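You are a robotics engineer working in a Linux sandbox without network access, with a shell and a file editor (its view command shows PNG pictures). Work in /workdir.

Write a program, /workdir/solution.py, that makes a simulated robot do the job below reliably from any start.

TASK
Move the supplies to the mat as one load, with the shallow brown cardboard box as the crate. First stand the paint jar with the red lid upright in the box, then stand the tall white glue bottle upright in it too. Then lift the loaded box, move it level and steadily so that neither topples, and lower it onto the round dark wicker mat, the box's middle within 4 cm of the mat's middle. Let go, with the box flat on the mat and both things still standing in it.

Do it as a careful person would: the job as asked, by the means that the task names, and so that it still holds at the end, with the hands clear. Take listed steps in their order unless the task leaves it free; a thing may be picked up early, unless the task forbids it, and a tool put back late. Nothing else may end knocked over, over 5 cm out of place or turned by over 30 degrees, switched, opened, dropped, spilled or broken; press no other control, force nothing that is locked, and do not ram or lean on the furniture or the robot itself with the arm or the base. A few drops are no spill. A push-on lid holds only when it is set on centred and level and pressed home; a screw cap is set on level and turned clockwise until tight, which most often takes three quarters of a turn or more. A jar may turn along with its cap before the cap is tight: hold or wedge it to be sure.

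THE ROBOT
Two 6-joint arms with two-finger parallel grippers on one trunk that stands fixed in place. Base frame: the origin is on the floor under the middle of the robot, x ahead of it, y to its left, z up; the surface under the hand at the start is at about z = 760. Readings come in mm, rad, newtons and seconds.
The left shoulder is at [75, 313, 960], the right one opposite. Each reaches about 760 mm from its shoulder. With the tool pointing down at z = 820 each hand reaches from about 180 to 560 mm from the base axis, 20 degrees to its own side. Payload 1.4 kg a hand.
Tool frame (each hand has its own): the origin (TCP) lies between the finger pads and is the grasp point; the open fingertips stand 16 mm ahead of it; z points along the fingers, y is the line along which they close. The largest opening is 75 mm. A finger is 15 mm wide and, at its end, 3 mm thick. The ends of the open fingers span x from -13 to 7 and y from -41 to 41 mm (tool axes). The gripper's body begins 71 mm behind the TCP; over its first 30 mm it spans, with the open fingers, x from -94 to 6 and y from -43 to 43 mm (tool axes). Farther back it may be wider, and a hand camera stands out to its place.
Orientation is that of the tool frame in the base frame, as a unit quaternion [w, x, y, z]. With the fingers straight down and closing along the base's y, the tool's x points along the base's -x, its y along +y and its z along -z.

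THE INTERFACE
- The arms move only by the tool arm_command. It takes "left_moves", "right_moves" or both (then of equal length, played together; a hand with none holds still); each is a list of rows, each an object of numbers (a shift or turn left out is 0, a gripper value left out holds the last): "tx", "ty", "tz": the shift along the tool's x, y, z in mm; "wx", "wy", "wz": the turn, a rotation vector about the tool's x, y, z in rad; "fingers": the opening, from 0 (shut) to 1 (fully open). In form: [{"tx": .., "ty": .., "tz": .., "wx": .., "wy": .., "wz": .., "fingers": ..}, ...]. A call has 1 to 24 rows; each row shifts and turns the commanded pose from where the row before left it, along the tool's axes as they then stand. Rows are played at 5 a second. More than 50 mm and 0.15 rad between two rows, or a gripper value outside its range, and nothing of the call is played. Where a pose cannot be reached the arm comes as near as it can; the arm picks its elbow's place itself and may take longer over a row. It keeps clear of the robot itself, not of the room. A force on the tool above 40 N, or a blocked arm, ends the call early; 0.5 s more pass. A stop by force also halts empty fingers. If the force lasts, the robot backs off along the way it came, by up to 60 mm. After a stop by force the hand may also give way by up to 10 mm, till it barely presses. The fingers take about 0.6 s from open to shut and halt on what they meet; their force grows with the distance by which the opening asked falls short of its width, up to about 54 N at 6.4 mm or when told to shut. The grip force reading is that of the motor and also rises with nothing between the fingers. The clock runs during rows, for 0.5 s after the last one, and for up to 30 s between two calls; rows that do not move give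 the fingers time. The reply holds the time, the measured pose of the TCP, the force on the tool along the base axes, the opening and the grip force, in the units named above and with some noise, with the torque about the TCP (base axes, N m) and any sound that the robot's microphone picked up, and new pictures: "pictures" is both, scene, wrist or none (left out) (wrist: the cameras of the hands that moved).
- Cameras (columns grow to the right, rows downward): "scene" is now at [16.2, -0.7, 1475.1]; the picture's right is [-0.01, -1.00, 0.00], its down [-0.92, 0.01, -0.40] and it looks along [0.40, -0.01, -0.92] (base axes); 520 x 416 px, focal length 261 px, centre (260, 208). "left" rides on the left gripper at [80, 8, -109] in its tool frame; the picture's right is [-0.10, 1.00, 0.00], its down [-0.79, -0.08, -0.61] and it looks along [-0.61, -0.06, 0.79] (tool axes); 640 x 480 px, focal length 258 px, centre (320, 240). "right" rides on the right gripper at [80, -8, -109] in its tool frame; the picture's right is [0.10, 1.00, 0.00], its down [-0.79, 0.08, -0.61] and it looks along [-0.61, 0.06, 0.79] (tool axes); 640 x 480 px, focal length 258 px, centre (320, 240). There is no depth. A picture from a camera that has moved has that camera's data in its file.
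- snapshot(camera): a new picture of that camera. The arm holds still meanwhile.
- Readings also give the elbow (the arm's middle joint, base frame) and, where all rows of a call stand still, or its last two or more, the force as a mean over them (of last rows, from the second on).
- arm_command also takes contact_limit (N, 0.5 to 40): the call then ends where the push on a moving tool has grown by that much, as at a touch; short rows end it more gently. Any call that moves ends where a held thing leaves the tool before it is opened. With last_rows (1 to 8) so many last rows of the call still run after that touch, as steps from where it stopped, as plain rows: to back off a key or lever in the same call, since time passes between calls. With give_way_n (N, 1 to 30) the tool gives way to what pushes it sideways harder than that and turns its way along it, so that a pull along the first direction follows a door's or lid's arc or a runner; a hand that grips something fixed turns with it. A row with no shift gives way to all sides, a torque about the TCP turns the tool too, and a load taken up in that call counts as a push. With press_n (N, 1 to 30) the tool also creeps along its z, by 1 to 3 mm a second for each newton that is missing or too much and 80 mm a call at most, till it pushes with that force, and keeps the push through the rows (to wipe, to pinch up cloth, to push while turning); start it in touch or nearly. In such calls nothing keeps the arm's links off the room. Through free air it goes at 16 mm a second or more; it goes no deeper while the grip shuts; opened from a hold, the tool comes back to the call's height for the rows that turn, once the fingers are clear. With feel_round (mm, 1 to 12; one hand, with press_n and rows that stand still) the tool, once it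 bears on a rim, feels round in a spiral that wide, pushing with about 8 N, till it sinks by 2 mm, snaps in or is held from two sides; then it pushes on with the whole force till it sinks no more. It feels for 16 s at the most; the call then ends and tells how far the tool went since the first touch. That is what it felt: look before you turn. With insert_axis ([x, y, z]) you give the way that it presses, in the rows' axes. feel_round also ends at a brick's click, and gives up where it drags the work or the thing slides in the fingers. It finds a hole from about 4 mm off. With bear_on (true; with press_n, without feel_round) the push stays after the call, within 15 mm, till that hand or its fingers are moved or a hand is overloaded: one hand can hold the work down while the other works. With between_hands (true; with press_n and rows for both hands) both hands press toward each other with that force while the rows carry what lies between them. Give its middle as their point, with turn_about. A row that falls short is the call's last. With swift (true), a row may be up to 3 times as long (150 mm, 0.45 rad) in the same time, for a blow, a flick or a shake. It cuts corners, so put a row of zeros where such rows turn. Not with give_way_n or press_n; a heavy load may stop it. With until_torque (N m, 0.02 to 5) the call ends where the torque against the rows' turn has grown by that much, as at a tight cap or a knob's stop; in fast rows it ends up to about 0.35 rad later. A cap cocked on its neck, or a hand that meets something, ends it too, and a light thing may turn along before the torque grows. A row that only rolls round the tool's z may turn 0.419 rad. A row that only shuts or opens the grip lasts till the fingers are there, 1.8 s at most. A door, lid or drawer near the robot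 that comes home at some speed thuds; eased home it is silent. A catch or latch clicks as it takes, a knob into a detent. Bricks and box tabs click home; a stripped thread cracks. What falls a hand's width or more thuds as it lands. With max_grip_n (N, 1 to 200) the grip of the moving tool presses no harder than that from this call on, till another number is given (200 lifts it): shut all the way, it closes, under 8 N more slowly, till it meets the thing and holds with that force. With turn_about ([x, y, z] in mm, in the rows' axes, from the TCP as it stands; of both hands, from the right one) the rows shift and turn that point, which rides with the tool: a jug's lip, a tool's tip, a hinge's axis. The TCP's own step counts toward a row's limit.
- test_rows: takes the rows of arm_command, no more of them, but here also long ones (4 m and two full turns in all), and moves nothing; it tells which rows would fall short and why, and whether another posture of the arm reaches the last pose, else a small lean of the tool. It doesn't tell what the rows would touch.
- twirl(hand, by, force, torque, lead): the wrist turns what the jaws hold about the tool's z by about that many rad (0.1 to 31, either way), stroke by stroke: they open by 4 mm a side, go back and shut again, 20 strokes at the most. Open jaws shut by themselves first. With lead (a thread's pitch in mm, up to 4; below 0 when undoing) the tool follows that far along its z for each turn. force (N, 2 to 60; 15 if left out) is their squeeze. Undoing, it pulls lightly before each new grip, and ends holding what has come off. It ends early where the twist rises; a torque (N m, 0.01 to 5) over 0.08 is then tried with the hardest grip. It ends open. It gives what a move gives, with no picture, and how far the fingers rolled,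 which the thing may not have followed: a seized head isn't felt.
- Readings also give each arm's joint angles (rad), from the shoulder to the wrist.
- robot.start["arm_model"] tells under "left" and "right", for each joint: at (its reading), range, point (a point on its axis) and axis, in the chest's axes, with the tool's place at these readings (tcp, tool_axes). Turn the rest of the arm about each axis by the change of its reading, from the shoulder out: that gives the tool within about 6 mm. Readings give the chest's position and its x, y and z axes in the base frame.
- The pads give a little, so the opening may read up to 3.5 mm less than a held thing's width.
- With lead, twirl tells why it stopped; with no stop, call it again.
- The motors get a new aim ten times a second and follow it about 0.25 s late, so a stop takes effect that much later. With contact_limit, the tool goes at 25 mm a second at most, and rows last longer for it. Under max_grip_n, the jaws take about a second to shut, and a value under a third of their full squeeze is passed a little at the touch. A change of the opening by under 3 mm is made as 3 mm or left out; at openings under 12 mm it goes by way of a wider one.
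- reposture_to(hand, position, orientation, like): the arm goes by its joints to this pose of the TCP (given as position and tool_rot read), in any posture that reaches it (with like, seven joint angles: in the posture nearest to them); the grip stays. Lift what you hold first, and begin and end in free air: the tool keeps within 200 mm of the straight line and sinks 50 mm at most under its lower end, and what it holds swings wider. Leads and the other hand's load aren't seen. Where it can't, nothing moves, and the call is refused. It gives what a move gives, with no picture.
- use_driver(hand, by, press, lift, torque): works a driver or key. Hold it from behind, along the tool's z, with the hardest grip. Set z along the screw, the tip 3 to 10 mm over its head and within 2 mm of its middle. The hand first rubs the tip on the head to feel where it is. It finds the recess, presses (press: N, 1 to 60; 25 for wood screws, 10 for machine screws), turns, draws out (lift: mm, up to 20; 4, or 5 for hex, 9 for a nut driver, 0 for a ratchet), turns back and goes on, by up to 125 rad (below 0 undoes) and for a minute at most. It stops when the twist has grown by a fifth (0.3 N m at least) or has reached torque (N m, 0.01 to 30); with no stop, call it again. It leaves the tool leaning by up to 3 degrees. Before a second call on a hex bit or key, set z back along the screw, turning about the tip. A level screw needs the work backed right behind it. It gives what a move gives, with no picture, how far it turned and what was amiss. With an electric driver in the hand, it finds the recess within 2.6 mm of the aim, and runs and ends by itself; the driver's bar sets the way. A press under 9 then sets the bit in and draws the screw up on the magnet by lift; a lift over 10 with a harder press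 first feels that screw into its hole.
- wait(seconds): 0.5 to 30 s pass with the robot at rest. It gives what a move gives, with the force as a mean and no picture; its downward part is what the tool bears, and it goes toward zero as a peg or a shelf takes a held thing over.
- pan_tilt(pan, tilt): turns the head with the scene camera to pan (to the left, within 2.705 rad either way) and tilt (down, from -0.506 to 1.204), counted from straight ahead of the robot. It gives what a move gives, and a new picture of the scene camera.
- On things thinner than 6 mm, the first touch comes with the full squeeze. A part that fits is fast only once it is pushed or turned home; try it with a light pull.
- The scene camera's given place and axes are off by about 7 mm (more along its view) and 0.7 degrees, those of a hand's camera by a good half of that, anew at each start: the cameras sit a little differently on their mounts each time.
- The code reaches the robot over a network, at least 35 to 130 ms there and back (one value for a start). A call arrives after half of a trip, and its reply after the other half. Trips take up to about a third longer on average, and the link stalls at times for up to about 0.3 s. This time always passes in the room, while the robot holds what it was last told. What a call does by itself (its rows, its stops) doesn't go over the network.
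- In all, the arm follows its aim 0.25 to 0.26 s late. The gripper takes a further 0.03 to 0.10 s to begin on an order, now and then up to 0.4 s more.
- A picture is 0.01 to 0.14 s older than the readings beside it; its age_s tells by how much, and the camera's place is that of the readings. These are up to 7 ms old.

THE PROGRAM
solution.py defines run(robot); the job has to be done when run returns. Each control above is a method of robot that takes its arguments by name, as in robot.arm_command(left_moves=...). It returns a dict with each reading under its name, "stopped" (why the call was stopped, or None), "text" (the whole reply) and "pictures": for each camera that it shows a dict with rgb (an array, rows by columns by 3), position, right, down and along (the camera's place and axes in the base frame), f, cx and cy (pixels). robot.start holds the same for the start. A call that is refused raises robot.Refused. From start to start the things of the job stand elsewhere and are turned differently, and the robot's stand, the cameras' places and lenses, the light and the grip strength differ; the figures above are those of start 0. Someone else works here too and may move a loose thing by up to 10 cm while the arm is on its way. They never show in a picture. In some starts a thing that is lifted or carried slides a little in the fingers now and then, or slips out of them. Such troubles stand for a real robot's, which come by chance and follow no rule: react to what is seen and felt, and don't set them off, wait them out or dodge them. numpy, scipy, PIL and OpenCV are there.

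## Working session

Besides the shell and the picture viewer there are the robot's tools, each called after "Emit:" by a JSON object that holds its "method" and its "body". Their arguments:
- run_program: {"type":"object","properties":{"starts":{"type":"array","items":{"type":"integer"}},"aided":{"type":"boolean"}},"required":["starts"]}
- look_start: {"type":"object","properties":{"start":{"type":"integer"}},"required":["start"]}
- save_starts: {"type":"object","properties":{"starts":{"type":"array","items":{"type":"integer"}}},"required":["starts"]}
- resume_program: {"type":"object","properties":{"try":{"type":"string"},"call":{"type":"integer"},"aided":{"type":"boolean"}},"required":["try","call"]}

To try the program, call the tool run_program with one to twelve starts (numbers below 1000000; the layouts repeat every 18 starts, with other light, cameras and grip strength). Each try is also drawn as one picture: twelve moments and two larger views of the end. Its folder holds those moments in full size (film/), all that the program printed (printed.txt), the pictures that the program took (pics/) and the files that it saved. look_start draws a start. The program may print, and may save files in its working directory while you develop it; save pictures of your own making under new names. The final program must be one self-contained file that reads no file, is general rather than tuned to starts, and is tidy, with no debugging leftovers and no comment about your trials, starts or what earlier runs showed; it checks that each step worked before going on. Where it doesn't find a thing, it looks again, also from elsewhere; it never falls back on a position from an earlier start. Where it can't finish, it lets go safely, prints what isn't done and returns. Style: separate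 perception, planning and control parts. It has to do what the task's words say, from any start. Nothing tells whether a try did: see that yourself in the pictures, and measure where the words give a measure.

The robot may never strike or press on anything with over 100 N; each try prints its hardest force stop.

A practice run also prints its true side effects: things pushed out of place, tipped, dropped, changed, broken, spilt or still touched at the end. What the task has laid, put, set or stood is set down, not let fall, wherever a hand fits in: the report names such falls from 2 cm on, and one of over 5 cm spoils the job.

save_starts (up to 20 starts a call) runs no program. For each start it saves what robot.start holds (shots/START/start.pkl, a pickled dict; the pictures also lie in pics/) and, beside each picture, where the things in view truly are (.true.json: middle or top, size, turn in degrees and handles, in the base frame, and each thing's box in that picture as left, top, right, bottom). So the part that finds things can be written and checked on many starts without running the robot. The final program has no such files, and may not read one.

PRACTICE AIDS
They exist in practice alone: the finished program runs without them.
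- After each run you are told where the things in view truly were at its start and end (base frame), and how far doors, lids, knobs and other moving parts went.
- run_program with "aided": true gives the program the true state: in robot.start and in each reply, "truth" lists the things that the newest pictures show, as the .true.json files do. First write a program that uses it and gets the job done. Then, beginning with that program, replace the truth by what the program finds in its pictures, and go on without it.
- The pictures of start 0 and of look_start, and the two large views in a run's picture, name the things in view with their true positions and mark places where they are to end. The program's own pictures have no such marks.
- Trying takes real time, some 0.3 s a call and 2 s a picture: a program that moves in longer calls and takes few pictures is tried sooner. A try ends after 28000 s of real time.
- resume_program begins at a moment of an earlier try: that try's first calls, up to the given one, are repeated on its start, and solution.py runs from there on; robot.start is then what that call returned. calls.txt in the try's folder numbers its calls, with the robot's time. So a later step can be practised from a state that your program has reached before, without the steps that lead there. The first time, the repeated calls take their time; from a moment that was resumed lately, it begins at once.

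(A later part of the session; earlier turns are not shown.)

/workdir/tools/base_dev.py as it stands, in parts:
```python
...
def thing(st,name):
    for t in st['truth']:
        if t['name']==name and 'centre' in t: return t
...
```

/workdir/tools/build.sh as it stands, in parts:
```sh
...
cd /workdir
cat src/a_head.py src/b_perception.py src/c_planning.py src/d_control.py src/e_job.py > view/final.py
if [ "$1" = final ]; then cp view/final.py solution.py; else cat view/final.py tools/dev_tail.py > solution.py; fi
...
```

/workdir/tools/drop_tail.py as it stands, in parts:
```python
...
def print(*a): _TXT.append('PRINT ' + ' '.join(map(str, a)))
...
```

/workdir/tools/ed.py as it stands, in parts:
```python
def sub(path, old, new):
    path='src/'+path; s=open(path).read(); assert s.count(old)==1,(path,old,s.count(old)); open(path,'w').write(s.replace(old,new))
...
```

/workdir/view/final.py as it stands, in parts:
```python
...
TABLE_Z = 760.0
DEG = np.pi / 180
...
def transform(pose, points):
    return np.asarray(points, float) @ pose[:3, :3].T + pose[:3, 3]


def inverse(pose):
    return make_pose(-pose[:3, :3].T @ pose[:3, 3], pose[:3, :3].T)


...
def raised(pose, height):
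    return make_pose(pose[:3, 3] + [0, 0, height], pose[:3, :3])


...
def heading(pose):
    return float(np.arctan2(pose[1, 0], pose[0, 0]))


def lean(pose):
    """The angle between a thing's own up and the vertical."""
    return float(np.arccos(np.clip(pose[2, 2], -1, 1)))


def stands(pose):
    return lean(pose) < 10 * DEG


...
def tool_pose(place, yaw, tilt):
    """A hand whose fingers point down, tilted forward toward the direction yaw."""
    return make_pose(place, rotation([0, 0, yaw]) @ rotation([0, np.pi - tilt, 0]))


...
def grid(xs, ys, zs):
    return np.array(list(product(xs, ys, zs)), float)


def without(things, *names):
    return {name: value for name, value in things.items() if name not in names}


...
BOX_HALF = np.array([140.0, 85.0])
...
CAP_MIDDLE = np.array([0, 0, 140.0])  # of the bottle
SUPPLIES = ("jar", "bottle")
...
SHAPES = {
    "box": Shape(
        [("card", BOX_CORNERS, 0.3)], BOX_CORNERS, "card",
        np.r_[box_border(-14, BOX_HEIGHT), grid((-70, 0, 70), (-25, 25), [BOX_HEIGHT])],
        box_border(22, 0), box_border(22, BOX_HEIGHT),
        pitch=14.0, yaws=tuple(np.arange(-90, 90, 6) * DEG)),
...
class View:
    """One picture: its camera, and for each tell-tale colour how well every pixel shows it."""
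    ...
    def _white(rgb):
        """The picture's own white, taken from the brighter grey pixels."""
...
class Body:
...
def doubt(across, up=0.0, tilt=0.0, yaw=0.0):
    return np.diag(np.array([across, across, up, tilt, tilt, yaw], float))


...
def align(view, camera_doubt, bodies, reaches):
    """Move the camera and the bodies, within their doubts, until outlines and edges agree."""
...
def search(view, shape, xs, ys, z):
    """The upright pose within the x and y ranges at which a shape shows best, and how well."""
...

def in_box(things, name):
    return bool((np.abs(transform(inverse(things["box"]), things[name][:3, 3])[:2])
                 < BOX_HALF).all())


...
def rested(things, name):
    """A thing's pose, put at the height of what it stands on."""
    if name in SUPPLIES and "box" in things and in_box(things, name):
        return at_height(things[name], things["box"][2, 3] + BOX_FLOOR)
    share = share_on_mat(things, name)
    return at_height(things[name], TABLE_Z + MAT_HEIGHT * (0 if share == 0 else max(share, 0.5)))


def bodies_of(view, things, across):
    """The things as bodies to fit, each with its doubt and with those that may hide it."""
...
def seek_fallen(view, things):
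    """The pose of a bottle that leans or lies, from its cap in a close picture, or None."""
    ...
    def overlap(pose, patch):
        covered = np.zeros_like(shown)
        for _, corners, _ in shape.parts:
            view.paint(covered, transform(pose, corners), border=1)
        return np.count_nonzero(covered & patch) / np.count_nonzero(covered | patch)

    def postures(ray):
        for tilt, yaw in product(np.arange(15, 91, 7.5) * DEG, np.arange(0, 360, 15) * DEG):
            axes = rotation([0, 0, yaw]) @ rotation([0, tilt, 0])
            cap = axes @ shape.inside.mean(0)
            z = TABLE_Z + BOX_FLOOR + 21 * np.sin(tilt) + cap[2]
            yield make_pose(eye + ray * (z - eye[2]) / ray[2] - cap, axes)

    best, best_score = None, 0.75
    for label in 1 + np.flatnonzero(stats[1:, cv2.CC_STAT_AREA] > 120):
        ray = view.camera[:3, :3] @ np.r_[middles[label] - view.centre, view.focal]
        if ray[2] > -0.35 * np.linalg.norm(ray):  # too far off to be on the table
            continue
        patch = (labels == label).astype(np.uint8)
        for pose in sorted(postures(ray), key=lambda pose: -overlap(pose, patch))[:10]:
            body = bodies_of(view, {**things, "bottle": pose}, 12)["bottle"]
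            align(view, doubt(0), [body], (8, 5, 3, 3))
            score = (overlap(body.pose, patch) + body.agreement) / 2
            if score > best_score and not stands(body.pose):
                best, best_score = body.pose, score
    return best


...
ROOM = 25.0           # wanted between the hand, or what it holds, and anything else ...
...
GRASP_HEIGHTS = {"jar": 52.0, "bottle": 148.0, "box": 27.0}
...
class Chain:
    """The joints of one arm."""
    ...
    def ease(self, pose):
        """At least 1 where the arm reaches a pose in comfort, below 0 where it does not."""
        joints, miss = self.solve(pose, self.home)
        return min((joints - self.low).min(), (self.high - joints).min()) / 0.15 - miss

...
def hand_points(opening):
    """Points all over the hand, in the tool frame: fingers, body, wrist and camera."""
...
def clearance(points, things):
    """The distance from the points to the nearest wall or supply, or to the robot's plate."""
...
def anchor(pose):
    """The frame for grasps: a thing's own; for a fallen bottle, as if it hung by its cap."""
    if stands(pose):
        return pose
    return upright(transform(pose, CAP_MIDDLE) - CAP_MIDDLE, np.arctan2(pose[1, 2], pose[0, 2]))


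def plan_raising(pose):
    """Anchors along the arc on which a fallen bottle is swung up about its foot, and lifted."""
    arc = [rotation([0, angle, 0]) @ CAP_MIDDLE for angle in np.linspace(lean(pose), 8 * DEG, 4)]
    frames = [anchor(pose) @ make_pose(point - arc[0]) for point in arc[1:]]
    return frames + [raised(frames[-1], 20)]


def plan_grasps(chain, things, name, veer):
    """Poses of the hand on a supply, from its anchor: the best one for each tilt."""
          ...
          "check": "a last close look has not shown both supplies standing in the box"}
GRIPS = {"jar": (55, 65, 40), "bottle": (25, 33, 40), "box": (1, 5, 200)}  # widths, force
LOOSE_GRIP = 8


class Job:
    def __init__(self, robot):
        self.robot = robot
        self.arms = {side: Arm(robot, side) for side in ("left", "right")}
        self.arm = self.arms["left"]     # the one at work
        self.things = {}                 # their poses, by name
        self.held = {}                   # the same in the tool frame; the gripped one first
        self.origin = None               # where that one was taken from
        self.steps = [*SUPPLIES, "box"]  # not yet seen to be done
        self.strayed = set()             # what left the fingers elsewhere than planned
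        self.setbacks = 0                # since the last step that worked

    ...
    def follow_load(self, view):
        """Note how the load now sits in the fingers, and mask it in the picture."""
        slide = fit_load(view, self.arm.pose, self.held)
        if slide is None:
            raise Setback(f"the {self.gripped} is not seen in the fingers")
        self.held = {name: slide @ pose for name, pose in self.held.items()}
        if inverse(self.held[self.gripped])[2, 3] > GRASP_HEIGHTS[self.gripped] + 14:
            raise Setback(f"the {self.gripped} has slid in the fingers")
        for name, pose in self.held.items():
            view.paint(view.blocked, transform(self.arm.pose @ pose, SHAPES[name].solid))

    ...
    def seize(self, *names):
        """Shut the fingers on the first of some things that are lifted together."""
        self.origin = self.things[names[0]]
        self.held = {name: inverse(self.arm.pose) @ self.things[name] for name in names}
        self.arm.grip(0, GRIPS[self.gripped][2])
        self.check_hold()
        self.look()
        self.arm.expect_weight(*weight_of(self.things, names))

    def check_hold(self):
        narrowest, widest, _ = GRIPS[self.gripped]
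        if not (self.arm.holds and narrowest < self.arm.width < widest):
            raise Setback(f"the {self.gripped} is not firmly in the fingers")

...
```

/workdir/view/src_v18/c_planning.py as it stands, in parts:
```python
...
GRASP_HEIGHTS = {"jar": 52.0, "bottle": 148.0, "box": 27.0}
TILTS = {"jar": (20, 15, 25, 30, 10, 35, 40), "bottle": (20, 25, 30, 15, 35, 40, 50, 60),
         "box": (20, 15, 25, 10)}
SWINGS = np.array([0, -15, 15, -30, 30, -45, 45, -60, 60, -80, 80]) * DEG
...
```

```bash
cd /workdir && python - <<'EOF'
import sys; sys.path.insert(0,'tools')
from ed import *
sub('e_job.py','''GRIPS = {"jar": (55, 65, 40), "bottle": (25, 33, 40), "box": (1, 5, 200)}  # widths, force
LOOSE_GRIP = 8
''','''LOOSE_GRIP = 8


@dataclass
class Grip:
    """What makes a sound hold on a thing."""
    force: float
    widths: tuple  # the least and the greatest opening
    slide: float   # how far the thing may sink between the pads before it is taken anew


GRIPS = {"jar": Grip(40, (56, 65), 14), "bottle": Grip(40, (27.5, 33), 8),
         "box": Grip(200, (1, 5), 14)}
''')
sub('e_job.py','''        if inverse(self.held[self.gripped])[2, 3] > GRASP_HEIGHTS[self.gripped] + 14:
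''','''        sunk = inverse(self.held[self.gripped])[2, 3] - GRASP_HEIGHTS[self.gripped]
        if sunk > GRIPS[self.gripped].slide:
''')
sub('e_job.py','GRIPS[self.gripped][2])','GRIPS[self.gripped].force)')
sub('e_job.py','narrowest, widest, _ = GRIPS[self.gripped]','narrowest, widest = GRIPS[self.gripped].widths')

sub('b_perception.py','''def in_box(things, name):
    return bool((np.abs(transform(inverse(things["box"]), things[name][:3, 3])[:2])
                 < BOX_HALF).all())
''','''def over_box(things, point):
    return "box" in things and bool(
        (np.abs(transform(inverse(things["box"]), point)[:2]) < BOX_HALF).all())


def in_box(things, name):
    return over_box(things, things[name][:3, 3])
''')
sub('b_perception.py','if name in SUPPLIES and "box" in things and in_box(things, name):','if name in SUPPLIES and in_box(things, name):')
sub('b_perception.py','''    def postures(ray):
''','''    def at_rest(pose):
        """A bottle that does not stand either lies flat or is propped up by the box."""
        ends = transform(pose, grid([0], [0], (0, CAP_MIDDLE[2])))
        return not stands(pose) and (lean(pose) > 75 * DEG
                                     or any(over_box(things, end) for end in ends))

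    def postures(ray):
''')
sub('b_perception.py','''        for pose in sorted(postures(ray), key=lambda pose: -overlap(pose, patch))[:10]:
''','''        poses = sorted(filter(at_rest, postures(ray)), key=lambda pose: -overlap(pose, patch))
        for pose in poses[:10]:
''')
sub('b_perception.py','if score > best_score and not stands(body.pose):','if score > best_score and at_rest(body.pose):')
EOF
tools/build.sh
cat > tools/t_flat.py <<'EOF'
import pickle,time,sys
exec(open('view/final.py').read())
np.set_printoptions(precision=0,suppress=True,linewidth=180)
cases=[('036_start2019',(69,76,83,88)),('024_start408',(4,11,16,18,20)),('025_start408',(4,8,12,14,16,29,34,36,38)),('022_start16',(116,121,126,131))]
for d,c in cases:
    L=pickle.load(open(f'runs/{d}/log.pkl','rb')); out=[]
    for i in c:
        e=L[i]
        v=View(list(e[2]['pictures'].values())[0]); v.camera=e[4]['camera']; v.blocked=np.unpackbits(e[4]['gripper']).reshape(480,640)
        th=without(e[4]['bodies'],'bottle')
        p=seek_fallen(v,th)
        t=[t for t in e[2].get('truth',[]) if t['name']=='glue bottle']
        out.append('  -' if p is None else '%3.0f'%(lean(p)/DEG-t[0]['tilt']) if t else '%.0f %s'%(lean(p)/DEG,transform(p,[0,0,87])))
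        if not t and p is not None:
            th['bottle']=p
            for s in ('left','right'):
                ch=Chain(L[0][2],s); out.append(str([len(plan_grasps(ch,th,'bottle',v)) for v in (np.pi,0)]))
    print(d,*out)
    del L
EOF
python tools/t_flat.py
```

```text
1360 view/final.py
036_start2019 90 [297. 392. 785.] [0, 0] [0, 0] 92 [299. 389. 783.] [0, 0] [0, 0] 92 [302. 386. 782.] [0, 0] [0, 0] 91 [299. 388. 784.] [0, 0] [0, 0]
024_start408  -1   2   1   -  -4
025_start408   3   2   2   0  -2   3   2  -1   2
022_start16   3   3   2   3
```

```bash
cd /workdir && cat > /tmp/t.py <<'EOF'
import pickle,time,sys
exec(open('view/final.py').read())
np.set_printoptions(precision=0,suppress=True,linewidth=180)
L=pickle.load(open(f'runs/036_start2019/log.pkl','rb'))
e=L[76]
v=View(list(e[2]['pictures'].values())[0]); v.camera=e[4]['camera']; v.blocked=np.unpackbits(e[4]['gripper']).reshape(480,640)
th=without(e[4]['bodies'],'bottle'); p=seek_fallen(v,th); fr=anchor(p); ch=Chain(L[0][2],'left')
spot=transform(fr,[0,0,148]); print(spot,heading(fr)/DEG)
pts=hand_points(75); lifted=raised(plan_raising(p)[-1],50)
for tilt in (-10,-5,0,5,10,15,20):
  for yaw in (heading(fr)+np.pi,heading(fr)):
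    tool=tool_pose(spot,yaw,tilt*DEG)
    print(tilt,int(yaw/DEG)%360,'clear %.0f table %.1f ease %.1f %.1f'%(clearance(transform(tool,pts),th),(transform(tool, pts[pts[:, 2] < -60])[:, 2].min() - TABLE_Z) / ROOM - 0.6,ch.ease(tool),ch.ease(lifted@inverse(fr)@tool)))
EOF
python /tmp/t.py
```

```text
[247. 382. 789.] -172.4757595050551
-10 7 clear 39 table 2.7 ease 5.0 -18.2
-10 188 clear 0 table 2.7 ease -76.0 -96.1
-5 7 clear 30 table 2.9 ease 4.4 -10.1
-5 188 clear 0 table 2.9 ease -79.2 -97.2
0 7 clear 23 table 3.0 ease 3.9 -2.1
0 188 clear 2 table 3.0 ease -82.4 -98.5
5 7 clear 14 table 2.9 ease 3.4 0.5
5 188 clear 10 table 2.9 ease -85.4 -100.3
10 7 clear 4 table 2.9 ease 2.8 1.2
10 188 clear 17 table 2.9 ease -88.4 -102.6
15 7 clear 0 table 2.8 ease 2.3 1.9
15 188 clear 24 table 2.8 ease -91.3 -105.3
20 7 clear 0 table 2.7 ease 1.8 2.6
20 188 clear 32 table 2.7 ease -94.0 -108.5
```

```bash
cd /workdir && python tools/t_plan.py > /tmp/plan_a.txt; python - <<'EOF'
import sys; sys.path.insert(0,'tools')
from ed import *
sub('c_planning.py','''TILTS = {"jar": (20, 15, 25, 30, 10, 35, 40), "bottle": (20, 25, 30, 15, 35, 40, 50, 60),
         "box": (20, 15, 25, 10)}''','''TILTS = {"jar": (20, 15, 25, 30, 10, 35, 40),  # degrees, the best first
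         "bottle": (20, 25, 30, 15, 35, 40, 50, 60, 10, 5),
         "box": (20, 15, 25, 10)}''')
EOF
tools/build.sh; python tools/t_plan.py > /tmp/plan_b.txt; diff <(sed 's/[0-9.]*s$//' /tmp/plan_a.txt) <(sed 's/[0-9.]*s$//' /tmp/plan_b.txt) | cut -c1-200; head -3 /tmp/plan_b.txt | cut -c1-220; sed -n 60,68p runs/036_start2019/calls.txt | cut -c1-120
```

```text
1361 view/final.py
 0 | jar yaw  -14 tilt 20 cl 45 -> [ 55. -10.] yaw  -36 z 90 sw 0 | bottle yaw    9 tilt 20 cl 205 -> [-79.  24.] yaw  -41 z 90 sw 0 | pinch -37 tilt 20 e 6.5 6.9 cl 45 0.2s
 1 | jar yaw    7 tilt 25 cl 28 -> [ 55. -10.] yaw  -27 z 90 sw 0 | bottle yaw    2 tilt 20 cl 132 -> [-79.  24.] yaw  -32 z 90 sw 0 | pinch -37 tilt 20 e 5.5 6.7 cl 54 0.2s
 2 | jar yaw  -14 tilt 20 cl 29 -> [ 55. -10.] yaw  -30 z 90 sw 0 | bottle yaw   12 tilt 20 cl 144 -> [-79.  24.] yaw  -36 z 90 sw 0 | pinch -37 tilt 20 e 6.2 7.2 cl 54 0.1s
60 102.0 s arm_command
61 104.0 s arm_command
62 105.0 s wait
63 106.0 s arm_command
64 107.7 s arm_command
65 110.9 s arm_command
66 111.9 s pan_tilt
67 114.0 s arm_command
68 118.0 s arm_command
```

Emit:
{"method": "resume_program", "body": {"try": "036_start2019", "call": 65}}

```text
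start 2019: the program ran to its end; ended at 315 s after 113 calls; force stops 0; side effects: none; picture: runs/037_start2019/film.png
truly, at the start (base frame, mm): barn red paint jar middle [339.0, 217.0, 794.0], turned 11.0 degrees; gift box top [390.0, 60.0, 764.0], turned 0.0 degrees; glue bottle middle [411.0, 412.0, 847.0], turned -71.0 degrees; gift box middle [390.0, 60.0, 790.0], turned 0.0 degrees; wicker mat middle [440.0, -250.0, 764.0], turned -90.0 degrees; blank plaque middle [585.0, 180.0, 766.0], turned -86.0 degrees; rough plaque middle [580.0, 380.0, 766.0], turned -95.0 degrees
truly, at the end (base frame, mm): barn red paint jar middle [492.0, -256.0, 806.0], turned -12.0 degrees; gift box top [440.0, -248.0, 772.0], turned 0.0 degrees; glue bottle middle [333.0, -195.0, 859.0], turned -142.0 degrees; gift box middle [440.0, -248.0, 798.0], turned 0.0 degrees; wicker mat middle [440.0, -250.0, 764.0], turned -90.0 degrees
truly, parts that move: loaded glue stick slides from 0 (shut) to 126 (open) mm: 0 at the start, 0 to 0 on the way, 0 at the end; glue gun trigger turns from 0 (shut) to 17 (open) degrees: -0 at the start, -0 to -0 on the way, -0 at the end
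Setback: no free way for the bottle
Done: the box is on the mat, and the jar and the bottle stand in it.
```

Emit:
{"method": "run_program", "body": {"starts": [2024,2025,2026,2027,2028,2029,2030,2031,2032,2033,2034,2035]}}

```text
start 2024: the program ran to its end; ended at 198 s after 104 calls; force stops 0; side effects: none; picture: runs/038_start2024/film.png
truly, at the start (base frame, mm): barn red paint jar middle [412.0, 253.0, 794.0], turned -79.0 degrees; gift box top [440.0, 110.0, 764.0], turned 0.0 degrees; glue bottle middle [490.0, 408.0, 847.0], turned 35.0 degrees; gift box middle [440.0, 110.0, 790.0], turned 0.0 degrees; wicker mat middle [490.0, -200.0, 764.0], turned -90.0 degrees; blank plaque middle [635.0, 230.0, 766.0], turned -86.0 degrees; rough plaque middle [630.0, 430.0, 766.0], turned -95.0 degrees
truly, at the end (base frame, mm): barn red paint jar middle [541.0, -210.0, 806.0], turned -36.0 degrees; gift box top [490.0, -201.0, 772.0], turned 0.0 degrees; glue bottle middle [387.0, -147.0, 859.0], turned -7.0 degrees; gift box middle [490.0, -201.0, 798.0], turned 0.0 degrees; wicker mat middle [490.0, -200.0, 764.0], turned -90.0 degrees
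truly, parts that move: loaded glue stick slides from 0 (shut) to 126 (open) mm: 0 at the start, 0 to 0 on the way, 0 at the end; glue gun trigger turns from 0 (shut) to 17 (open) degrees: -0 at the start, -0 to -0 on the way, -0 at the end
Done: the box is on the mat, and the jar and the bottle stand in it.

start 2025: the program ran to its end; ended at 200 s after 104 calls; force stops 0; side effects: none; picture: runs/038_start2025/film.png
truly, at the start (base frame, mm): barn red paint jar middle [339.0, 250.0, 794.0], turned 101.0 degrees; gift box top [420.0, 105.0, 764.0], turned 177.0 degrees; glue bottle middle [497.0, 376.0, 847.0], turned -33.0 degrees; gift box middle [420.0, 105.0, 790.0], turned 177.0 degrees; wicker mat middle [490.0, -200.0, 764.0], turned -90.0 degrees; blank plaque middle [635.0, 230.0, 766.0], turned -86.0 degrees; wood offcut middle [645.0, 93.0, 764.0], turned -50.0 degrees; rough plaque middle [630.0, 430.0, 766.0], turned -95.0 degrees
truly, at the end (base frame, mm): barn red paint jar middle [541.0, -209.0, 806.0], turned 144.0 degrees; gift box top [492.0, -197.0, 772.0], turned 176.0 degrees; glue bottle middle [383.0, -141.0, 859.0], turned -73.0 degrees; gift box middle [492.0, -197.0, 798.0], turned 176.0 degrees; wicker mat middle [490.0, -200.0, 764.0], turned -90.0 degrees
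truly, parts that move: loaded glue stick slides from 0 (shut) to 126 (open) mm: 0 at the start, 0 to 0 on the way, 0 at the end; glue gun trigger turns from 0 (shut) to 17 (open) degrees: -0 at the start, -0 to -0 on the way, -0 at the end
Done: the box is on the mat, and the jar and the bottle stand in it.

start 2026: the program ran to its end; ended at 255 s after 136 calls; force stops 0; side effects: none; picture: runs/038_start2026/film.png
truly, at the start (base frame, mm): barn red paint jar middle [373.0, 259.0, 794.0], turned 44.0 degrees; gift box top [440.0, 110.0, 764.0], turned 0.0 degrees; glue bottle middle [325.0, 395.0, 847.0], turned -170.0 degrees; gift box middle [440.0, 110.0, 790.0], turned 0.0 degrees; wicker mat middle [490.0, -200.0, 764.0], turned -90.0 degrees; blank plaque middle [635.0, 230.0, 766.0], turned -86.0 degrees; rough plaque middle [630.0, 430.0, 766.0], turned -95.0 degrees
truly, at the end (base frame, mm): barn red paint jar middle [533.0, -214.0, 806.0], turned 20.0 degrees; gift box top [484.0, -203.0, 772.0], turned -1.0 degrees; glue bottle middle [375.0, -150.0, 859.0], turned 120.0 degrees; gift box middle [484.0, -203.0, 798.0], turned -1.0 degrees; wicker mat middle [490.0, -200.0, 764.0], turned -90.0 degrees
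truly, parts that move: loaded glue stick slides from 0 (shut) to 126 (open) mm: 0 at the start, 0 to 0 on the way, 0 at the end; glue gun trigger turns from 0 (shut) to 17 (open) degrees: -0 at the start, -0 to -0 on the way, -0 at the end
Setback: stopped in row 5 (left hand): the held thing left the tool
Done: the box is on the mat, and the jar and the bottle stand in it.

start 2027: the program ran to its end; ended at 310 s after 160 calls; force stops 0; side effects: none; picture: runs/038_start2027/film.png
truly, at the start (base frame, mm): barn red paint jar middle [417.0, 308.0, 794.0], turned -33.0 degrees; gift box top [353.0, 133.0, 764.0], turned -1.0 degrees; glue bottle middle [320.0, 439.0, 847.0], turned -171.0 degrees; gift box middle [353.0, 133.0, 790.0], turned -1.0 degrees; wicker mat middle [440.0, -200.0, 764.0], turned -90.0 degrees; rough plaque middle [580.0, 430.0, 766.0], turned -95.0 degrees; wood offcut middle [569.0, 41.0, 764.0], turned -105.0 degrees; blank plaque middle [585.0, 230.0, 766.0], turned -86.0 degrees; wood offcut middle [595.0, 93.0, 764.0], turned -50.0 degrees
truly, at the end (base frame, mm): barn red paint jar middle [489.0, -207.0, 806.0], turned -120.0 degrees; gift box top [439.0, -196.0, 772.0], turned -1.0 degrees; glue bottle middle [330.0, -145.0, 859.0], turned 124.0 degrees; gift box middle [439.0, -196.0, 798.0], turned -1.0 degrees; wicker mat middle [440.0, -200.0, 764.0], turned -90.0 degrees
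truly, parts that move: loaded glue stick slides from 0 (shut) to 126 (open) mm: 0 at the start, 0 to 0 on the way, 0 at the end; glue gun trigger turns from 0 (shut) to 17 (open) degrees: -0 at the start, -0 to -0 on the way, -0 at the end
Setback: stopped in row 4 (left hand): the held thing left the tool
Setback: stopped in row 7 (left hand): the held thing left the tool
Done: the box is on the mat, and the jar and the bottle stand in it.

start 2028: the program ran to its end; ended at 206 s after 111 calls; force stops 0; side effects: none; picture: runs/038_start2028/film.png
truly, at the start (base frame, mm): barn red paint jar middle [412.0, 358.0, 794.0], turned -51.0 degrees; gift box top [490.0, 110.0, 764.0], turned 0.0 degrees; glue bottle middle [463.0, 456.0, 847.0], turned -144.0 degrees; gift box middle [490.0, 110.0, 790.0], turned 0.0 degrees; wicker mat middle [540.0, -200.0, 764.0], turned -90.0 degrees; blank plaque middle [685.0, 230.0, 766.0], turned -86.0 degrees
truly, at the end (base frame, mm): barn red paint jar middle [582.0, -210.0, 806.0], turned -85.0 degrees; gift box top [532.0, -201.0, 772.0], turned -1.0 degrees; glue bottle middle [430.0, -144.0, 859.0], turned 166.0 degrees; gift box middle [532.0, -201.0, 798.0], turned -1.0 degrees; wicker mat middle [540.0, -200.0, 764.0], turned -90.0 degrees
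truly, parts that move: loaded glue stick slides from 0 (shut) to 126 (open) mm: 0 at the start, 0 to 0 on the way, 0 at the end; glue gun trigger turns from 0 (shut) to 17 (open) degrees: -0 at the start, -0 to -0 on the way, -0 at the end
Done: the box is on the mat, and the jar and the bottle stand in it.

start 2029: the program ran to its end; ended at 213 s after 111 calls; force stops 0; side effects: none; picture: runs/038_start2029/film.png
truly, at the start (base frame, mm): barn red paint jar middle [490.0, 163.0, 794.0], turned 89.0 degrees; gift box top [490.0, 10.0, 764.0], turned 0.0 degrees; glue bottle middle [542.0, 294.0, 847.0], turned 94.0 degrees; gift box middle [490.0, 10.0, 790.0], turned 0.0 degrees; wicker mat middle [540.0, -300.0, 764.0], turned -90.0 degrees; blank plaque middle [685.0, 130.0, 766.0], turned -86.0 degrees; rough plaque middle [680.0, 330.0, 766.0], turned -95.0 degrees
truly, at the end (base frame, mm): barn red paint jar middle [591.0, -311.0, 806.0], turned 62.0 degrees; gift box top [537.0, -299.0, 772.0], turned 0.0 degrees; glue bottle middle [427.0, -248.0, 859.0], turned 57.0 degrees; gift box middle [537.0, -299.0, 798.0], turned 0.0 degrees; wicker mat middle [540.0, -300.0, 764.0], turned -90.0 degrees
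truly, parts that move: loaded glue stick slides from 0 (shut) to 126 (open) mm: 0 at the start, 0 to 0 on the way, 0 at the end; glue gun trigger turns from 0 (shut) to 17 (open) degrees: -0 at the start, -0 to -0 on the way, -0 at the end
Done: the box is on the mat, and the jar and the bottle stand in it.

start 2030: the program ran to its end; ended at 271 s after 143 calls; force stops 0; side effects: none; picture: runs/038_start2030/film.png
truly, at the start (base frame, mm): barn red paint jar middle [418.0, 223.0, 794.0], turned 30.0 degrees; gift box top [440.0, 60.0, 764.0], turned 0.0 degrees; glue bottle middle [482.0, 415.0, 847.0], turned 116.0 degrees; gift box middle [440.0, 60.0, 790.0], turned 0.0 degrees; wicker mat middle [490.0, -250.0, 764.0], turned -90.0 degrees; blank plaque middle [635.0, 180.0, 766.0], turned -86.0 degrees; rough plaque middle [630.0, 380.0, 766.0], turned -95.0 degrees
truly, at the end (base frame, mm): barn red paint jar middle [538.0, -260.0, 806.0], turned 10.0 degrees; gift box top [486.0, -250.0, 772.0], turned -1.0 degrees; glue bottle middle [376.0, -198.0, 859.0], turned 63.0 degrees; gift box middle [486.0, -250.0, 798.0], turned -1.0 degrees; wicker mat middle [490.0, -250.0, 764.0], turned -90.0 degrees
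truly, parts that move: loaded glue stick slides from 0 (shut) to 126 (open) mm: 0 at the start, 0 to 0 on the way, 0 at the end; glue gun trigger turns from 0 (shut) to 17 (open) degrees: -0 at the start, -0 to -0 on the way, -0 at the end
Done: the box is on the mat, and the jar and the bottle stand in it.

start 2031: the program ran to its end; ended at 196 s after 104 calls; force stops 0; side effects: none; picture: runs/038_start2031/film.png
truly, at the start (base frame, mm): barn red paint jar middle [299.0, 176.0, 794.0], turned 99.0 degrees; gift box top [390.0, 10.0, 764.0], turned 0.0 degrees; glue bottle middle [415.0, 244.0, 847.0], turned -57.0 degrees; gift box middle [390.0, 10.0, 790.0], turned 0.0 degrees; wicker mat middle [440.0, -300.0, 764.0], turned -90.0 degrees; blank plaque middle [585.0, 130.0, 766.0], turned -86.0 degrees; rough plaque middle [580.0, 330.0, 766.0], turned -95.0 degrees; foam brush middle [716.0, 145.0, 766.0], turned 82.0 degrees; sanding block middle [705.0, 350.0, 775.0], turned -82.0 degrees
truly, at the end (base frame, mm): barn red paint jar middle [484.0, -312.0, 806.0], turned 98.0 degrees; gift box top [435.0, -301.0, 772.0], turned -2.0 degrees; glue bottle middle [329.0, -249.0, 859.0], turned -92.0 degrees; gift box middle [435.0, -301.0, 798.0], turned -2.0 degrees; wicker mat middle [440.0, -300.0, 764.0], turned -90.0 degrees
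truly, parts that move: loaded glue stick slides from 0 (shut) to 126 (open) mm: 0 at the start, 0 to 0 on the way, 0 at the end; glue gun trigger turns from 0 (shut) to 17 (open) degrees: -0 at the start, -0 to -0 on the way, -0 at the end
Done: the box is on the mat, and the jar and the bottle stand in it.

start 2032: the program ran to its end; ended at 245 s after 126 calls; force stops 0; side effects: none; picture: runs/038_start2032/film.png
truly, at the start (base frame, mm): barn red paint jar middle [474.0, 282.0, 794.0], turned -81.0 degrees; gift box top [440.0, 110.0, 764.0], turned 0.0 degrees; glue bottle middle [424.0, 379.0, 847.0], turned 66.0 degrees; gift box middle [440.0, 110.0, 790.0], turned 0.0 degrees; wicker mat middle [490.0, -200.0, 764.0], turned -90.0 degrees; blank plaque middle [635.0, 230.0, 766.0], turned -86.0 degrees; rough plaque middle [630.0, 430.0, 766.0], turned -95.0 degrees
truly, at the end (base frame, mm): barn red paint jar middle [537.0, -213.0, 806.0], turned -171.0 degrees; gift box top [485.0, -203.0, 772.0], turned 0.0 degrees; glue bottle middle [381.0, -148.0, 859.0], turned 26.0 degrees; gift box middle [485.0, -203.0, 798.0], turned 0.0 degrees; wicker mat middle [490.0, -200.0, 764.0], turned -90.0 degrees
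truly, parts that move: loaded glue stick slides from 0 (shut) to 126 (open) mm: 0 at the start, 0 to 0 on the way, 0 at the end; glue gun trigger turns from 0 (shut) to 17 (open) degrees: -0 at the start, -0 to -0 on the way, -0 at the end
Setback: stopped in row 6 (left hand): the held thing left the tool
Done: the box is on the mat, and the jar and the bottle stand in it.

start 2033: the program ran to its end; ended at 236 s after 123 calls; force stops 0; side effects: none; picture: runs/038_start2033/film.png
truly, at the start (base frame, mm): barn red paint jar middle [476.0, 242.0, 794.0], turned -177.0 degrees; gift box top [440.0, 60.0, 764.0], turned 0.0 degrees; glue bottle middle [392.0, 380.0, 847.0], turned -41.0 degrees; gift box middle [440.0, 60.0, 790.0], turned 0.0 degrees; wicker mat middle [490.0, -250.0, 764.0], turned -90.0 degrees; blank plaque middle [635.0, 180.0, 766.0], turned -86.0 degrees; rough plaque middle [630.0, 380.0, 766.0], turned -95.0 degrees
truly, at the end (base frame, mm): barn red paint jar middle [540.0, -264.0, 806.0], turned 85.0 degrees; gift box top [489.0, -252.0, 772.0], turned -1.0 degrees; glue bottle middle [374.0, -201.0, 859.0], turned -92.0 degrees; gift box middle [489.0, -252.0, 798.0], turned -1.0 degrees; wicker mat middle [490.0, -250.0, 764.0], turned -90.0 degrees
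truly, parts that move: loaded glue stick slides from 0 (shut) to 126 (open) mm: 0 at the start, 0 to 0 on the way, 0 at the end; glue gun trigger turns from 0 (shut) to 17 (open) degrees: -0 at the start, -0 to -0 on the way, -0 at the end
Setback: the left hand does not see the jar
Done: the box is on the mat, and the jar and the bottle stand in it.

start 2034: the program ran to its end; ended at 211 s after 108 calls; force stops 0; side effects: none; picture: runs/038_start2034/film.png
truly, at the start (base frame, mm): barn red paint jar middle [479.0, 198.0, 794.0], turned 74.0 degrees; gift box top [401.0, 32.0, 764.0], turned -11.0 degrees; glue bottle middle [472.0, 367.0, 847.0], turned 152.0 degrees; gift box middle [401.0, 32.0, 790.0], turned -11.0 degrees; wicker mat middle [490.0, -300.0, 764.0], turned -90.0 degrees; blank plaque middle [635.0, 130.0, 766.0], turned -86.0 degrees; rough plaque middle [630.0, 330.0, 766.0], turned -95.0 degrees; wood offcut middle [619.0, -58.0, 764.0], turned -105.0 degrees; wood offcut middle [645.0, -7.0, 764.0], turned -50.0 degrees
truly, at the end (base frame, mm): barn red paint jar middle [537.0, -319.0, 806.0], turned 46.0 degrees; gift box top [490.0, -298.0, 772.0], turned -12.0 degrees; glue bottle middle [390.0, -227.0, 859.0], turned 100.0 degrees; gift box middle [490.0, -298.0, 798.0], turned -12.0 degrees; wicker mat middle [490.0, -300.0, 764.0], turned -90.0 degrees
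truly, parts that move: loaded glue stick slides from 0 (shut) to 126 (open) mm: 0 at the start, 0 to 0 on the way, 0 at the end; glue gun trigger turns from 0 (shut) to 17 (open) degrees: -0 at the start, -0 to -0 on the way, -0 at the end
Done: the box is on the mat, and the jar and the bottle stand in it.

start 2035: the program ran to its end; ended at 248 s after 136 calls; force stops 0; side effects: none; picture: runs/038_start2035/film.png
truly, at the start (base frame, mm): barn red paint jar middle [502.0, 238.0, 794.0], turned 70.0 degrees; gift box top [490.0, 60.0, 764.0], turned 0.0 degrees; glue bottle middle [375.0, 310.0, 847.0], turned -82.0 degrees; gift box middle [490.0, 60.0, 790.0], turned 0.0 degrees; wicker mat middle [540.0, -250.0, 764.0], turned -90.0 degrees
truly, at the end (base frame, mm): barn red paint jar middle [588.0, -262.0, 806.0], turned 42.0 degrees; gift box top [538.0, -251.0, 772.0], turned 0.0 degrees; glue bottle middle [431.0, -198.0, 859.0], turned -136.0 degrees; gift box middle [538.0, -251.0, 798.0], turned 0.0 degrees; wicker mat middle [540.0, -250.0, 764.0], turned -90.0 degrees
truly, parts that move: loaded glue stick slides from 0 (shut) to 126 (open) mm: 0 at the start, 0 to 0 on the way, 0 at the end; glue gun trigger turns from 0 (shut) to 17 (open) degrees: -0 at the start, -0 to -0 on the way, -0 at the end
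Setback: stopped in row 6 (left hand): the held thing left the tool
Done: the box is on the mat, and the jar and the bottle stand in it.
```

```bash
cd /workdir && grep -vE "bias|held  lean|slide" runs/038_start2030/trace.txt | cut -c1-210 | grep -E "see\*|park|grip \(0|rise" | cut -c1-190; echo; grep -vE "bias|held  lean" runs/038_start2033/trace.txt | cut -c1-210 | grep -B7 -A8 "Setback"
```

```text
  2   5.6 l park      to [ 200.  600. 1015.] err [-1.4 -0.4 -1.6] [-0.3  0.2 -0.2] w 75.0/0 b0 
  4  12.5 r park      to [ 200. -580. 1015.] err [-0.2  0.7  0.4] [-0.4  0.1 -0. ] w 75.0/0 b0 
 10       see** jar 36/36; bottle 23/23 FIRST {'jar': (2, 39), 'bottle': (0, 24), 'mat': (26, 47)}
 24  45.9 l grip (0, 40) w 58.5/34 
 39  67.8 l rise      to [482.  53. 878.] err [-0.2  0.8 -1.2] [ 0.   0.1 -0. ] w 74.7/0 b0 
 41  75.3 l park      to [ 200.  600. 1015.] err [ 0.7 -0.2 -1. ] [-0.   0.  -0.5] w 74.7/0 b0 
 47       see** mat 33/51; jar 32/32; bottle 24/26 FIRST {'mat': (24, 40), 'jar': (2, 34), 'bottle': (0, 24)}
 50       see** mat 135/137; jar 29/29; bottle 27/30 FIRST {'mat': (135, 136), 'jar': (0, 30), 'bottle': (0, 31)}
 60 110.1 l grip (0, 40) w 28.8/35 
 76 139.4 l rise      to [322. 111. 970.] err [ 0.4  0.5 -1.5] [0.4 0.4 0. ] w 75.0/0 b0 
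 78 146.0 l park      to [ 200.  600. 1015.] err [-1.3  0.4  2.4] [ 0.1  0.1 -0.2] w 75.0/0 b0 
 88 168.4 l park      to [ 200.  600. 1015.] err [ 1.4 -1.8  0.3] [ 0.1 -0.2 -0.2] w 75.0/0 b0 
106 197.8 r grip (0, 200) w 2.4/58 
124 231.7 r rise      to [ 454. -332.  855.] err [-1.6  0.1 -4. ] [-0.   0.4  0. ] w 38.4/0 b0 
126 237.5 r park      to [ 200. -580. 1015.] err [ 0.5 -2.3  2.4] [ 0.  -0.   0.1] w 38.4/0 b0 
136 257.5 l park      to [ 200.  600. 1015.] err [-1.4 -3.3  1.8] [-0.2  0.2 -0.1] w 75.0/0 b0 
143 271.2 r park      to [ 200. -580. 1015.] err [ 0.2  2.  -3.2] [0.4 0.3 0.1] w 75.0/0 b0 

  7  16.4 l grip (75.0,) w 75.1/0 
  8  20.8 l hover     to [ 323.  158. 1015.] err [ 0.6  0.4 -1.7] [ 0.1 -0.   0. ] w 75.1/0 b0 
  9       see box 166/176; jar 34/34; bottle 40/40; mat 95/95
 10  24.3 l hover     to [ 470.  250. 1015.] err [-1.3  0.5  2.3] [-0.1 -0.1  0.1] w 75.1/0 b0 
 11       see box 118/119; jar 60/60; mat 40/40
 12  27.9 l reach_for to [470. 250. 863.] err [ 1.3 -0.9  1. ] [-0.1 -0.1  0.2] w 75.1/0 b0 
 13       see*** box 112/112; mat 20/20 FIRST {'box': (112, 112), 'jar': (0, 81), 'bottle': (0, 0), 'mat': (20, 20)}
PRINT Setback: the left hand does not see the jar
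 14  30.8 l rise      to [471. 250. 924.] err [-1.1  0.8 -4.3] [ 0.1  0.8 -0.1] w 75.1/0 b0 
 15  32.4 l hover     to [ 470.  250. 1015.] err [-0.7  0.6  3.8] [-0.1 -0.5  0.1] w 75.1/0 b0 
 16  36.6 l park      to [ 200.  600. 1015.] err [-0.5  0.4 -1.8] [-0.2  0.3 -0.2] w 75.1/0 b0 
 17       see box 57/60; jar 14/14; bottle 9/9
 18       see box 53/61; jar 14/14; bottle 10/10; mat 52/75
 19  41.1 l grip (75.0,) w 75.1/0 
 20  45.5 l hover     to [ 373.  173. 1015.] err [-0.8  1.2 -0.4] [0.  0.3 0.1] w 75.1/0 b0 
 21       see box 123/133; jar 52/53; bottle 38/39; mat 50/50
```

```bash
cd /workdir && grep -vE "bias|held  lean|slide" runs/038_start2030/trace.txt | cut -c1-170 | sed -n '5,16p;44,56p' ; grep -vE "bias|held  lean|slide" runs/038_start2030/trace.txt | cut -c1-170 | tail -19; python tools/show.py 038_start2030 5 6 7 10
```

```text
  5       see jar 15/15; bottle 10/10
  6       see jar 15/15; bottle 8/10
  7       see jar 16/16; bottle 8/10; mat 70/76
  8  19.5 l grip (75.0,) w 75.0/0 
  9  23.2 l hover     to [ 300.  380. 1015.] err [-1.4 -0.5 -0.2] [ 0.2 -0.1  0. ] w 75.0/0 b0 
 10       see** jar 36/36; bottle 23/23 FIRST {'jar': (2, 39), 'bottle': (0, 24), 'mat': (26, 47)}
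 11  25.8 l grip (75.0,) w 75.0/0 
 12  28.5 l hover     to [ 288.  146. 1015.] err [-1.5  0.7 -1.9] [ 0.2  0.4 -0.3] w 75.0/0 b0 
 13       see jar 35/35; bottle 25/25; mat 104/105; box 138/143
 14  31.9 l hover     to [ 412.  225. 1015.] err [-0.6 -1.3  1.2] [-0.2 -0.   0.2] w 75.0/0 b0 
 15       see jar 58/58; bottle 47/47; mat 66/66; box 138/142
 16  35.5 l reach_for to [413. 226. 863.] err [2.2 0.  1.3] [-0.3 -0.1  0.1] w 75.0/0 b0 
 45  82.4 l grip (75.0,) w 74.7/0 
 46  86.1 l hover     to [ 300.  380. 1015.] err [ 0.9  1.4 -0.1] [-0.2 -0.2  0. ] w 74.7/0 b0 
 47       see** mat 33/51; jar 32/32; bottle 24/26 FIRST {'mat': (24, 40), 'jar': (2, 34), 'bottle': (0, 24)}
 48  88.8 l grip (75.0,) w 74.7/0 
 49  91.7 l hover     to [ 300.  120. 1015.] err [-2.9 -1.8 -1.3] [ 0.1  0.3 -0.7] w 74.7/0 b0 
 50       see** mat 135/137; jar 29/29; bottle 27/30 FIRST {'mat': (135, 136), 'jar': (0, 30), 'bottle': (0, 31)}
 51  94.4 l grip (75.0,) w 74.7/0 
 52  96.2 l hover     to [ 325.  232. 1015.] err [-1.3 -1.7  0.5] [-0.  -0.  -0.3] w 74.7/0 b0 
 53       see mat 67/67; jar 31/31; bottle 27/27; box 177/181
 54 100.8 l hover     to [ 475.  413. 1015.] err [-1.1  0.5  3.2] [-0.1 -0.2 -0. ] w 74.7/0 b0 
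 55       see bottle 38/38; box 43/44
 56 103.3 l reach_for to [474. 413. 970.] err [-1.   0.4 -0.9] [0.  0.1 0. ] w 74.7/0 b0 
 57       see bottle 44/44; box 37/40
126 237.5 r park      to [ 200. -580. 1015.] err [ 0.5 -2.3  2.4] [ 0.  -0.   0.1] w 38.4/0 b0 
127       see box 45/56; jar 12/13; bottle 7/10
128       see box 50/60; jar 15/15; bottle 8/10
129       see box 46/54; jar 13/13; bottle 8/8
130 243.5 l grip (75.0,) w 75.0/0 
131 247.1 l hover     to [ 300.  380. 1015.] err [ 1.   0.6 -1. ] [-0.  -0.2  0.2] w 75.0/0 b0 
132       see box 46/50; jar 6/6
133 249.2 l grip (75.0,) w 75.0/0 
134 252.0 l hover     to [ 300.  120. 1015.] err [-1.7  1.9 -0.4] [ 0.4  0.3 -0. ] w 75.0/0 b0 
135       see box 92/98; jar 27/28; bottle 23/24
136 257.5 l park      to [ 200.  600. 1015.] err [-1.4 -3.3  1.8] [-0.2  0.2 -0.1] w 75.0/0 b0 
137 259.1 r grip (75.0,) w 75.0/0 
138 263.0 r hover     to [ 300. -200. 1015.] err [-0.6 -0.1 -2.6] [ 0.   0.5 -0.2] w 75.0/0 b0 
139       see box 93/110; jar 27/27; bottle 31/31
140 265.1 r grip (75.0,) w 75.0/0 
141 266.5 r hover     to [ 270. -195. 1015.] err [0.7 1.  2.5] [ 0.3 -0.4  0.1] w 75.0/0 b0 
142       see box 71/98; jar 22/22; bottle 29/29; mat 139/144
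143 271.2 r park      to [ 200. -580. 1015.] err [ 0.2  2.  -3.2] [0.4 0.3 0.1] w 75.0/0 b0 
PRINT Done: the box is on the mat, and the jar and the bottle stand in it.
```

View /workdir/view/a.png

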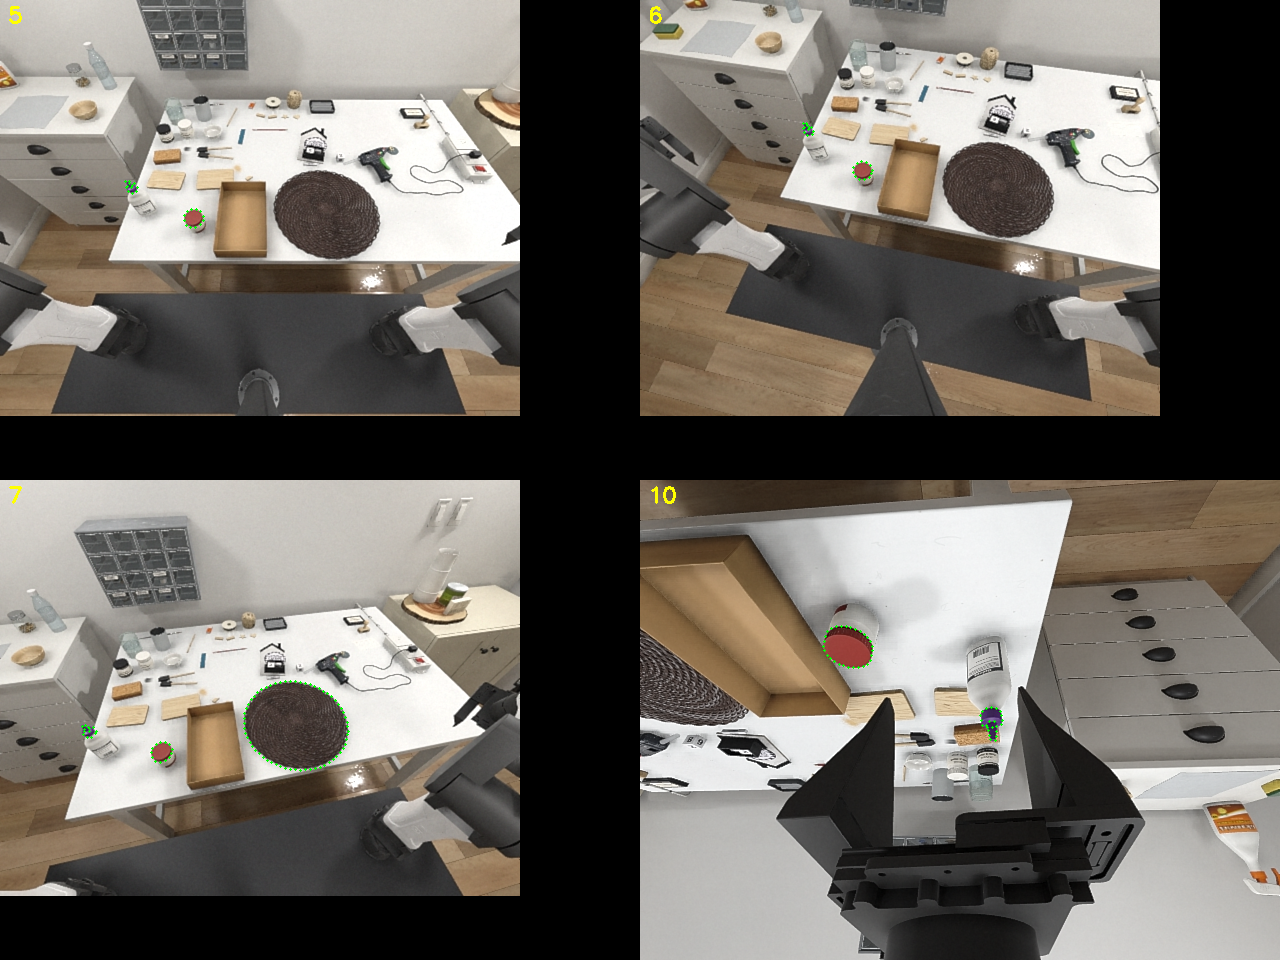

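```bash
cd /workdir && cat > /tmp/t.py <<'EOF'
import pickle,time,sys
exec(open('view/final.py').read())
np.set_printoptions(precision=2,suppress=True,linewidth=180)
from PIL import Image
rows=[]
for d,cs in (('038_start2030',(5,7,127)),('038_start2033',(17,))):
  L=pickle.load(open(f'runs/{d}/log.pkl','rb'))
  for c in cs:
    pic=L[c][2]['pictures']['scene']; v=View(pic)
    print(d,c,'white',View._white(cv2.GaussianBlur(pic['rgb'].astype(np.float32),(0,0),0.7)))
    for n in ('mat','box'):
        p,s=search(v,SHAPES[n],(150,760),(-620,640),TABLE_Z)
        b=bodies_of(v,{n:p},12)[n]; align(v,doubt(0),[b],(14,8,5,3))
        print('  ',n,p[:2,3],'%.0f'%(heading(p)/DEG),'%.2f'%s,b.matched,b.visible,b.pose[:2,3])
    rows.append(np.dstack([v.shows['card'],v.shows['wicker'],v.shows['dim']*0.5]))
Image.fromarray((np.vstack([np.hstack(rows[:2]),np.hstack(rows[2:])])*255).astype(np.uint8)).save('view/a.png')
EOF
python /tmp/t.py
```

```text
038_start2030 5 white [207.99 204.2  197.24]
   mat [ 486. -236.] 0 0.85 40 79 [ 489.09 -238.62]
   box [430.  66.] 0 0.90 33 65 [441.46  62.48]
038_start2030 7 white [208.26 204.24 197.58]
   mat [ 486. -236.] 0 0.91 45 78 [ 482.11 -244.83]
   box [430.  52.] 0 0.93 34 68 [446.31  54.  ]
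038_start2030 127 white [203.05 199.49 192.93]
   mat [ 486. -236.] 0 0.74 37 79 [ 491.71 -242.21]
   box [ 458. -228.] 0 0.88 47 63 [ 479.98 -242.83]
038_start2033 17 white [208.61 207.82 208.81]
   mat [ 474. -224.] 0 0.82 42 76 [ 476.05 -225.51]
   box [430.  66.] 0 0.94 41 61 [439.07  66.01]
```

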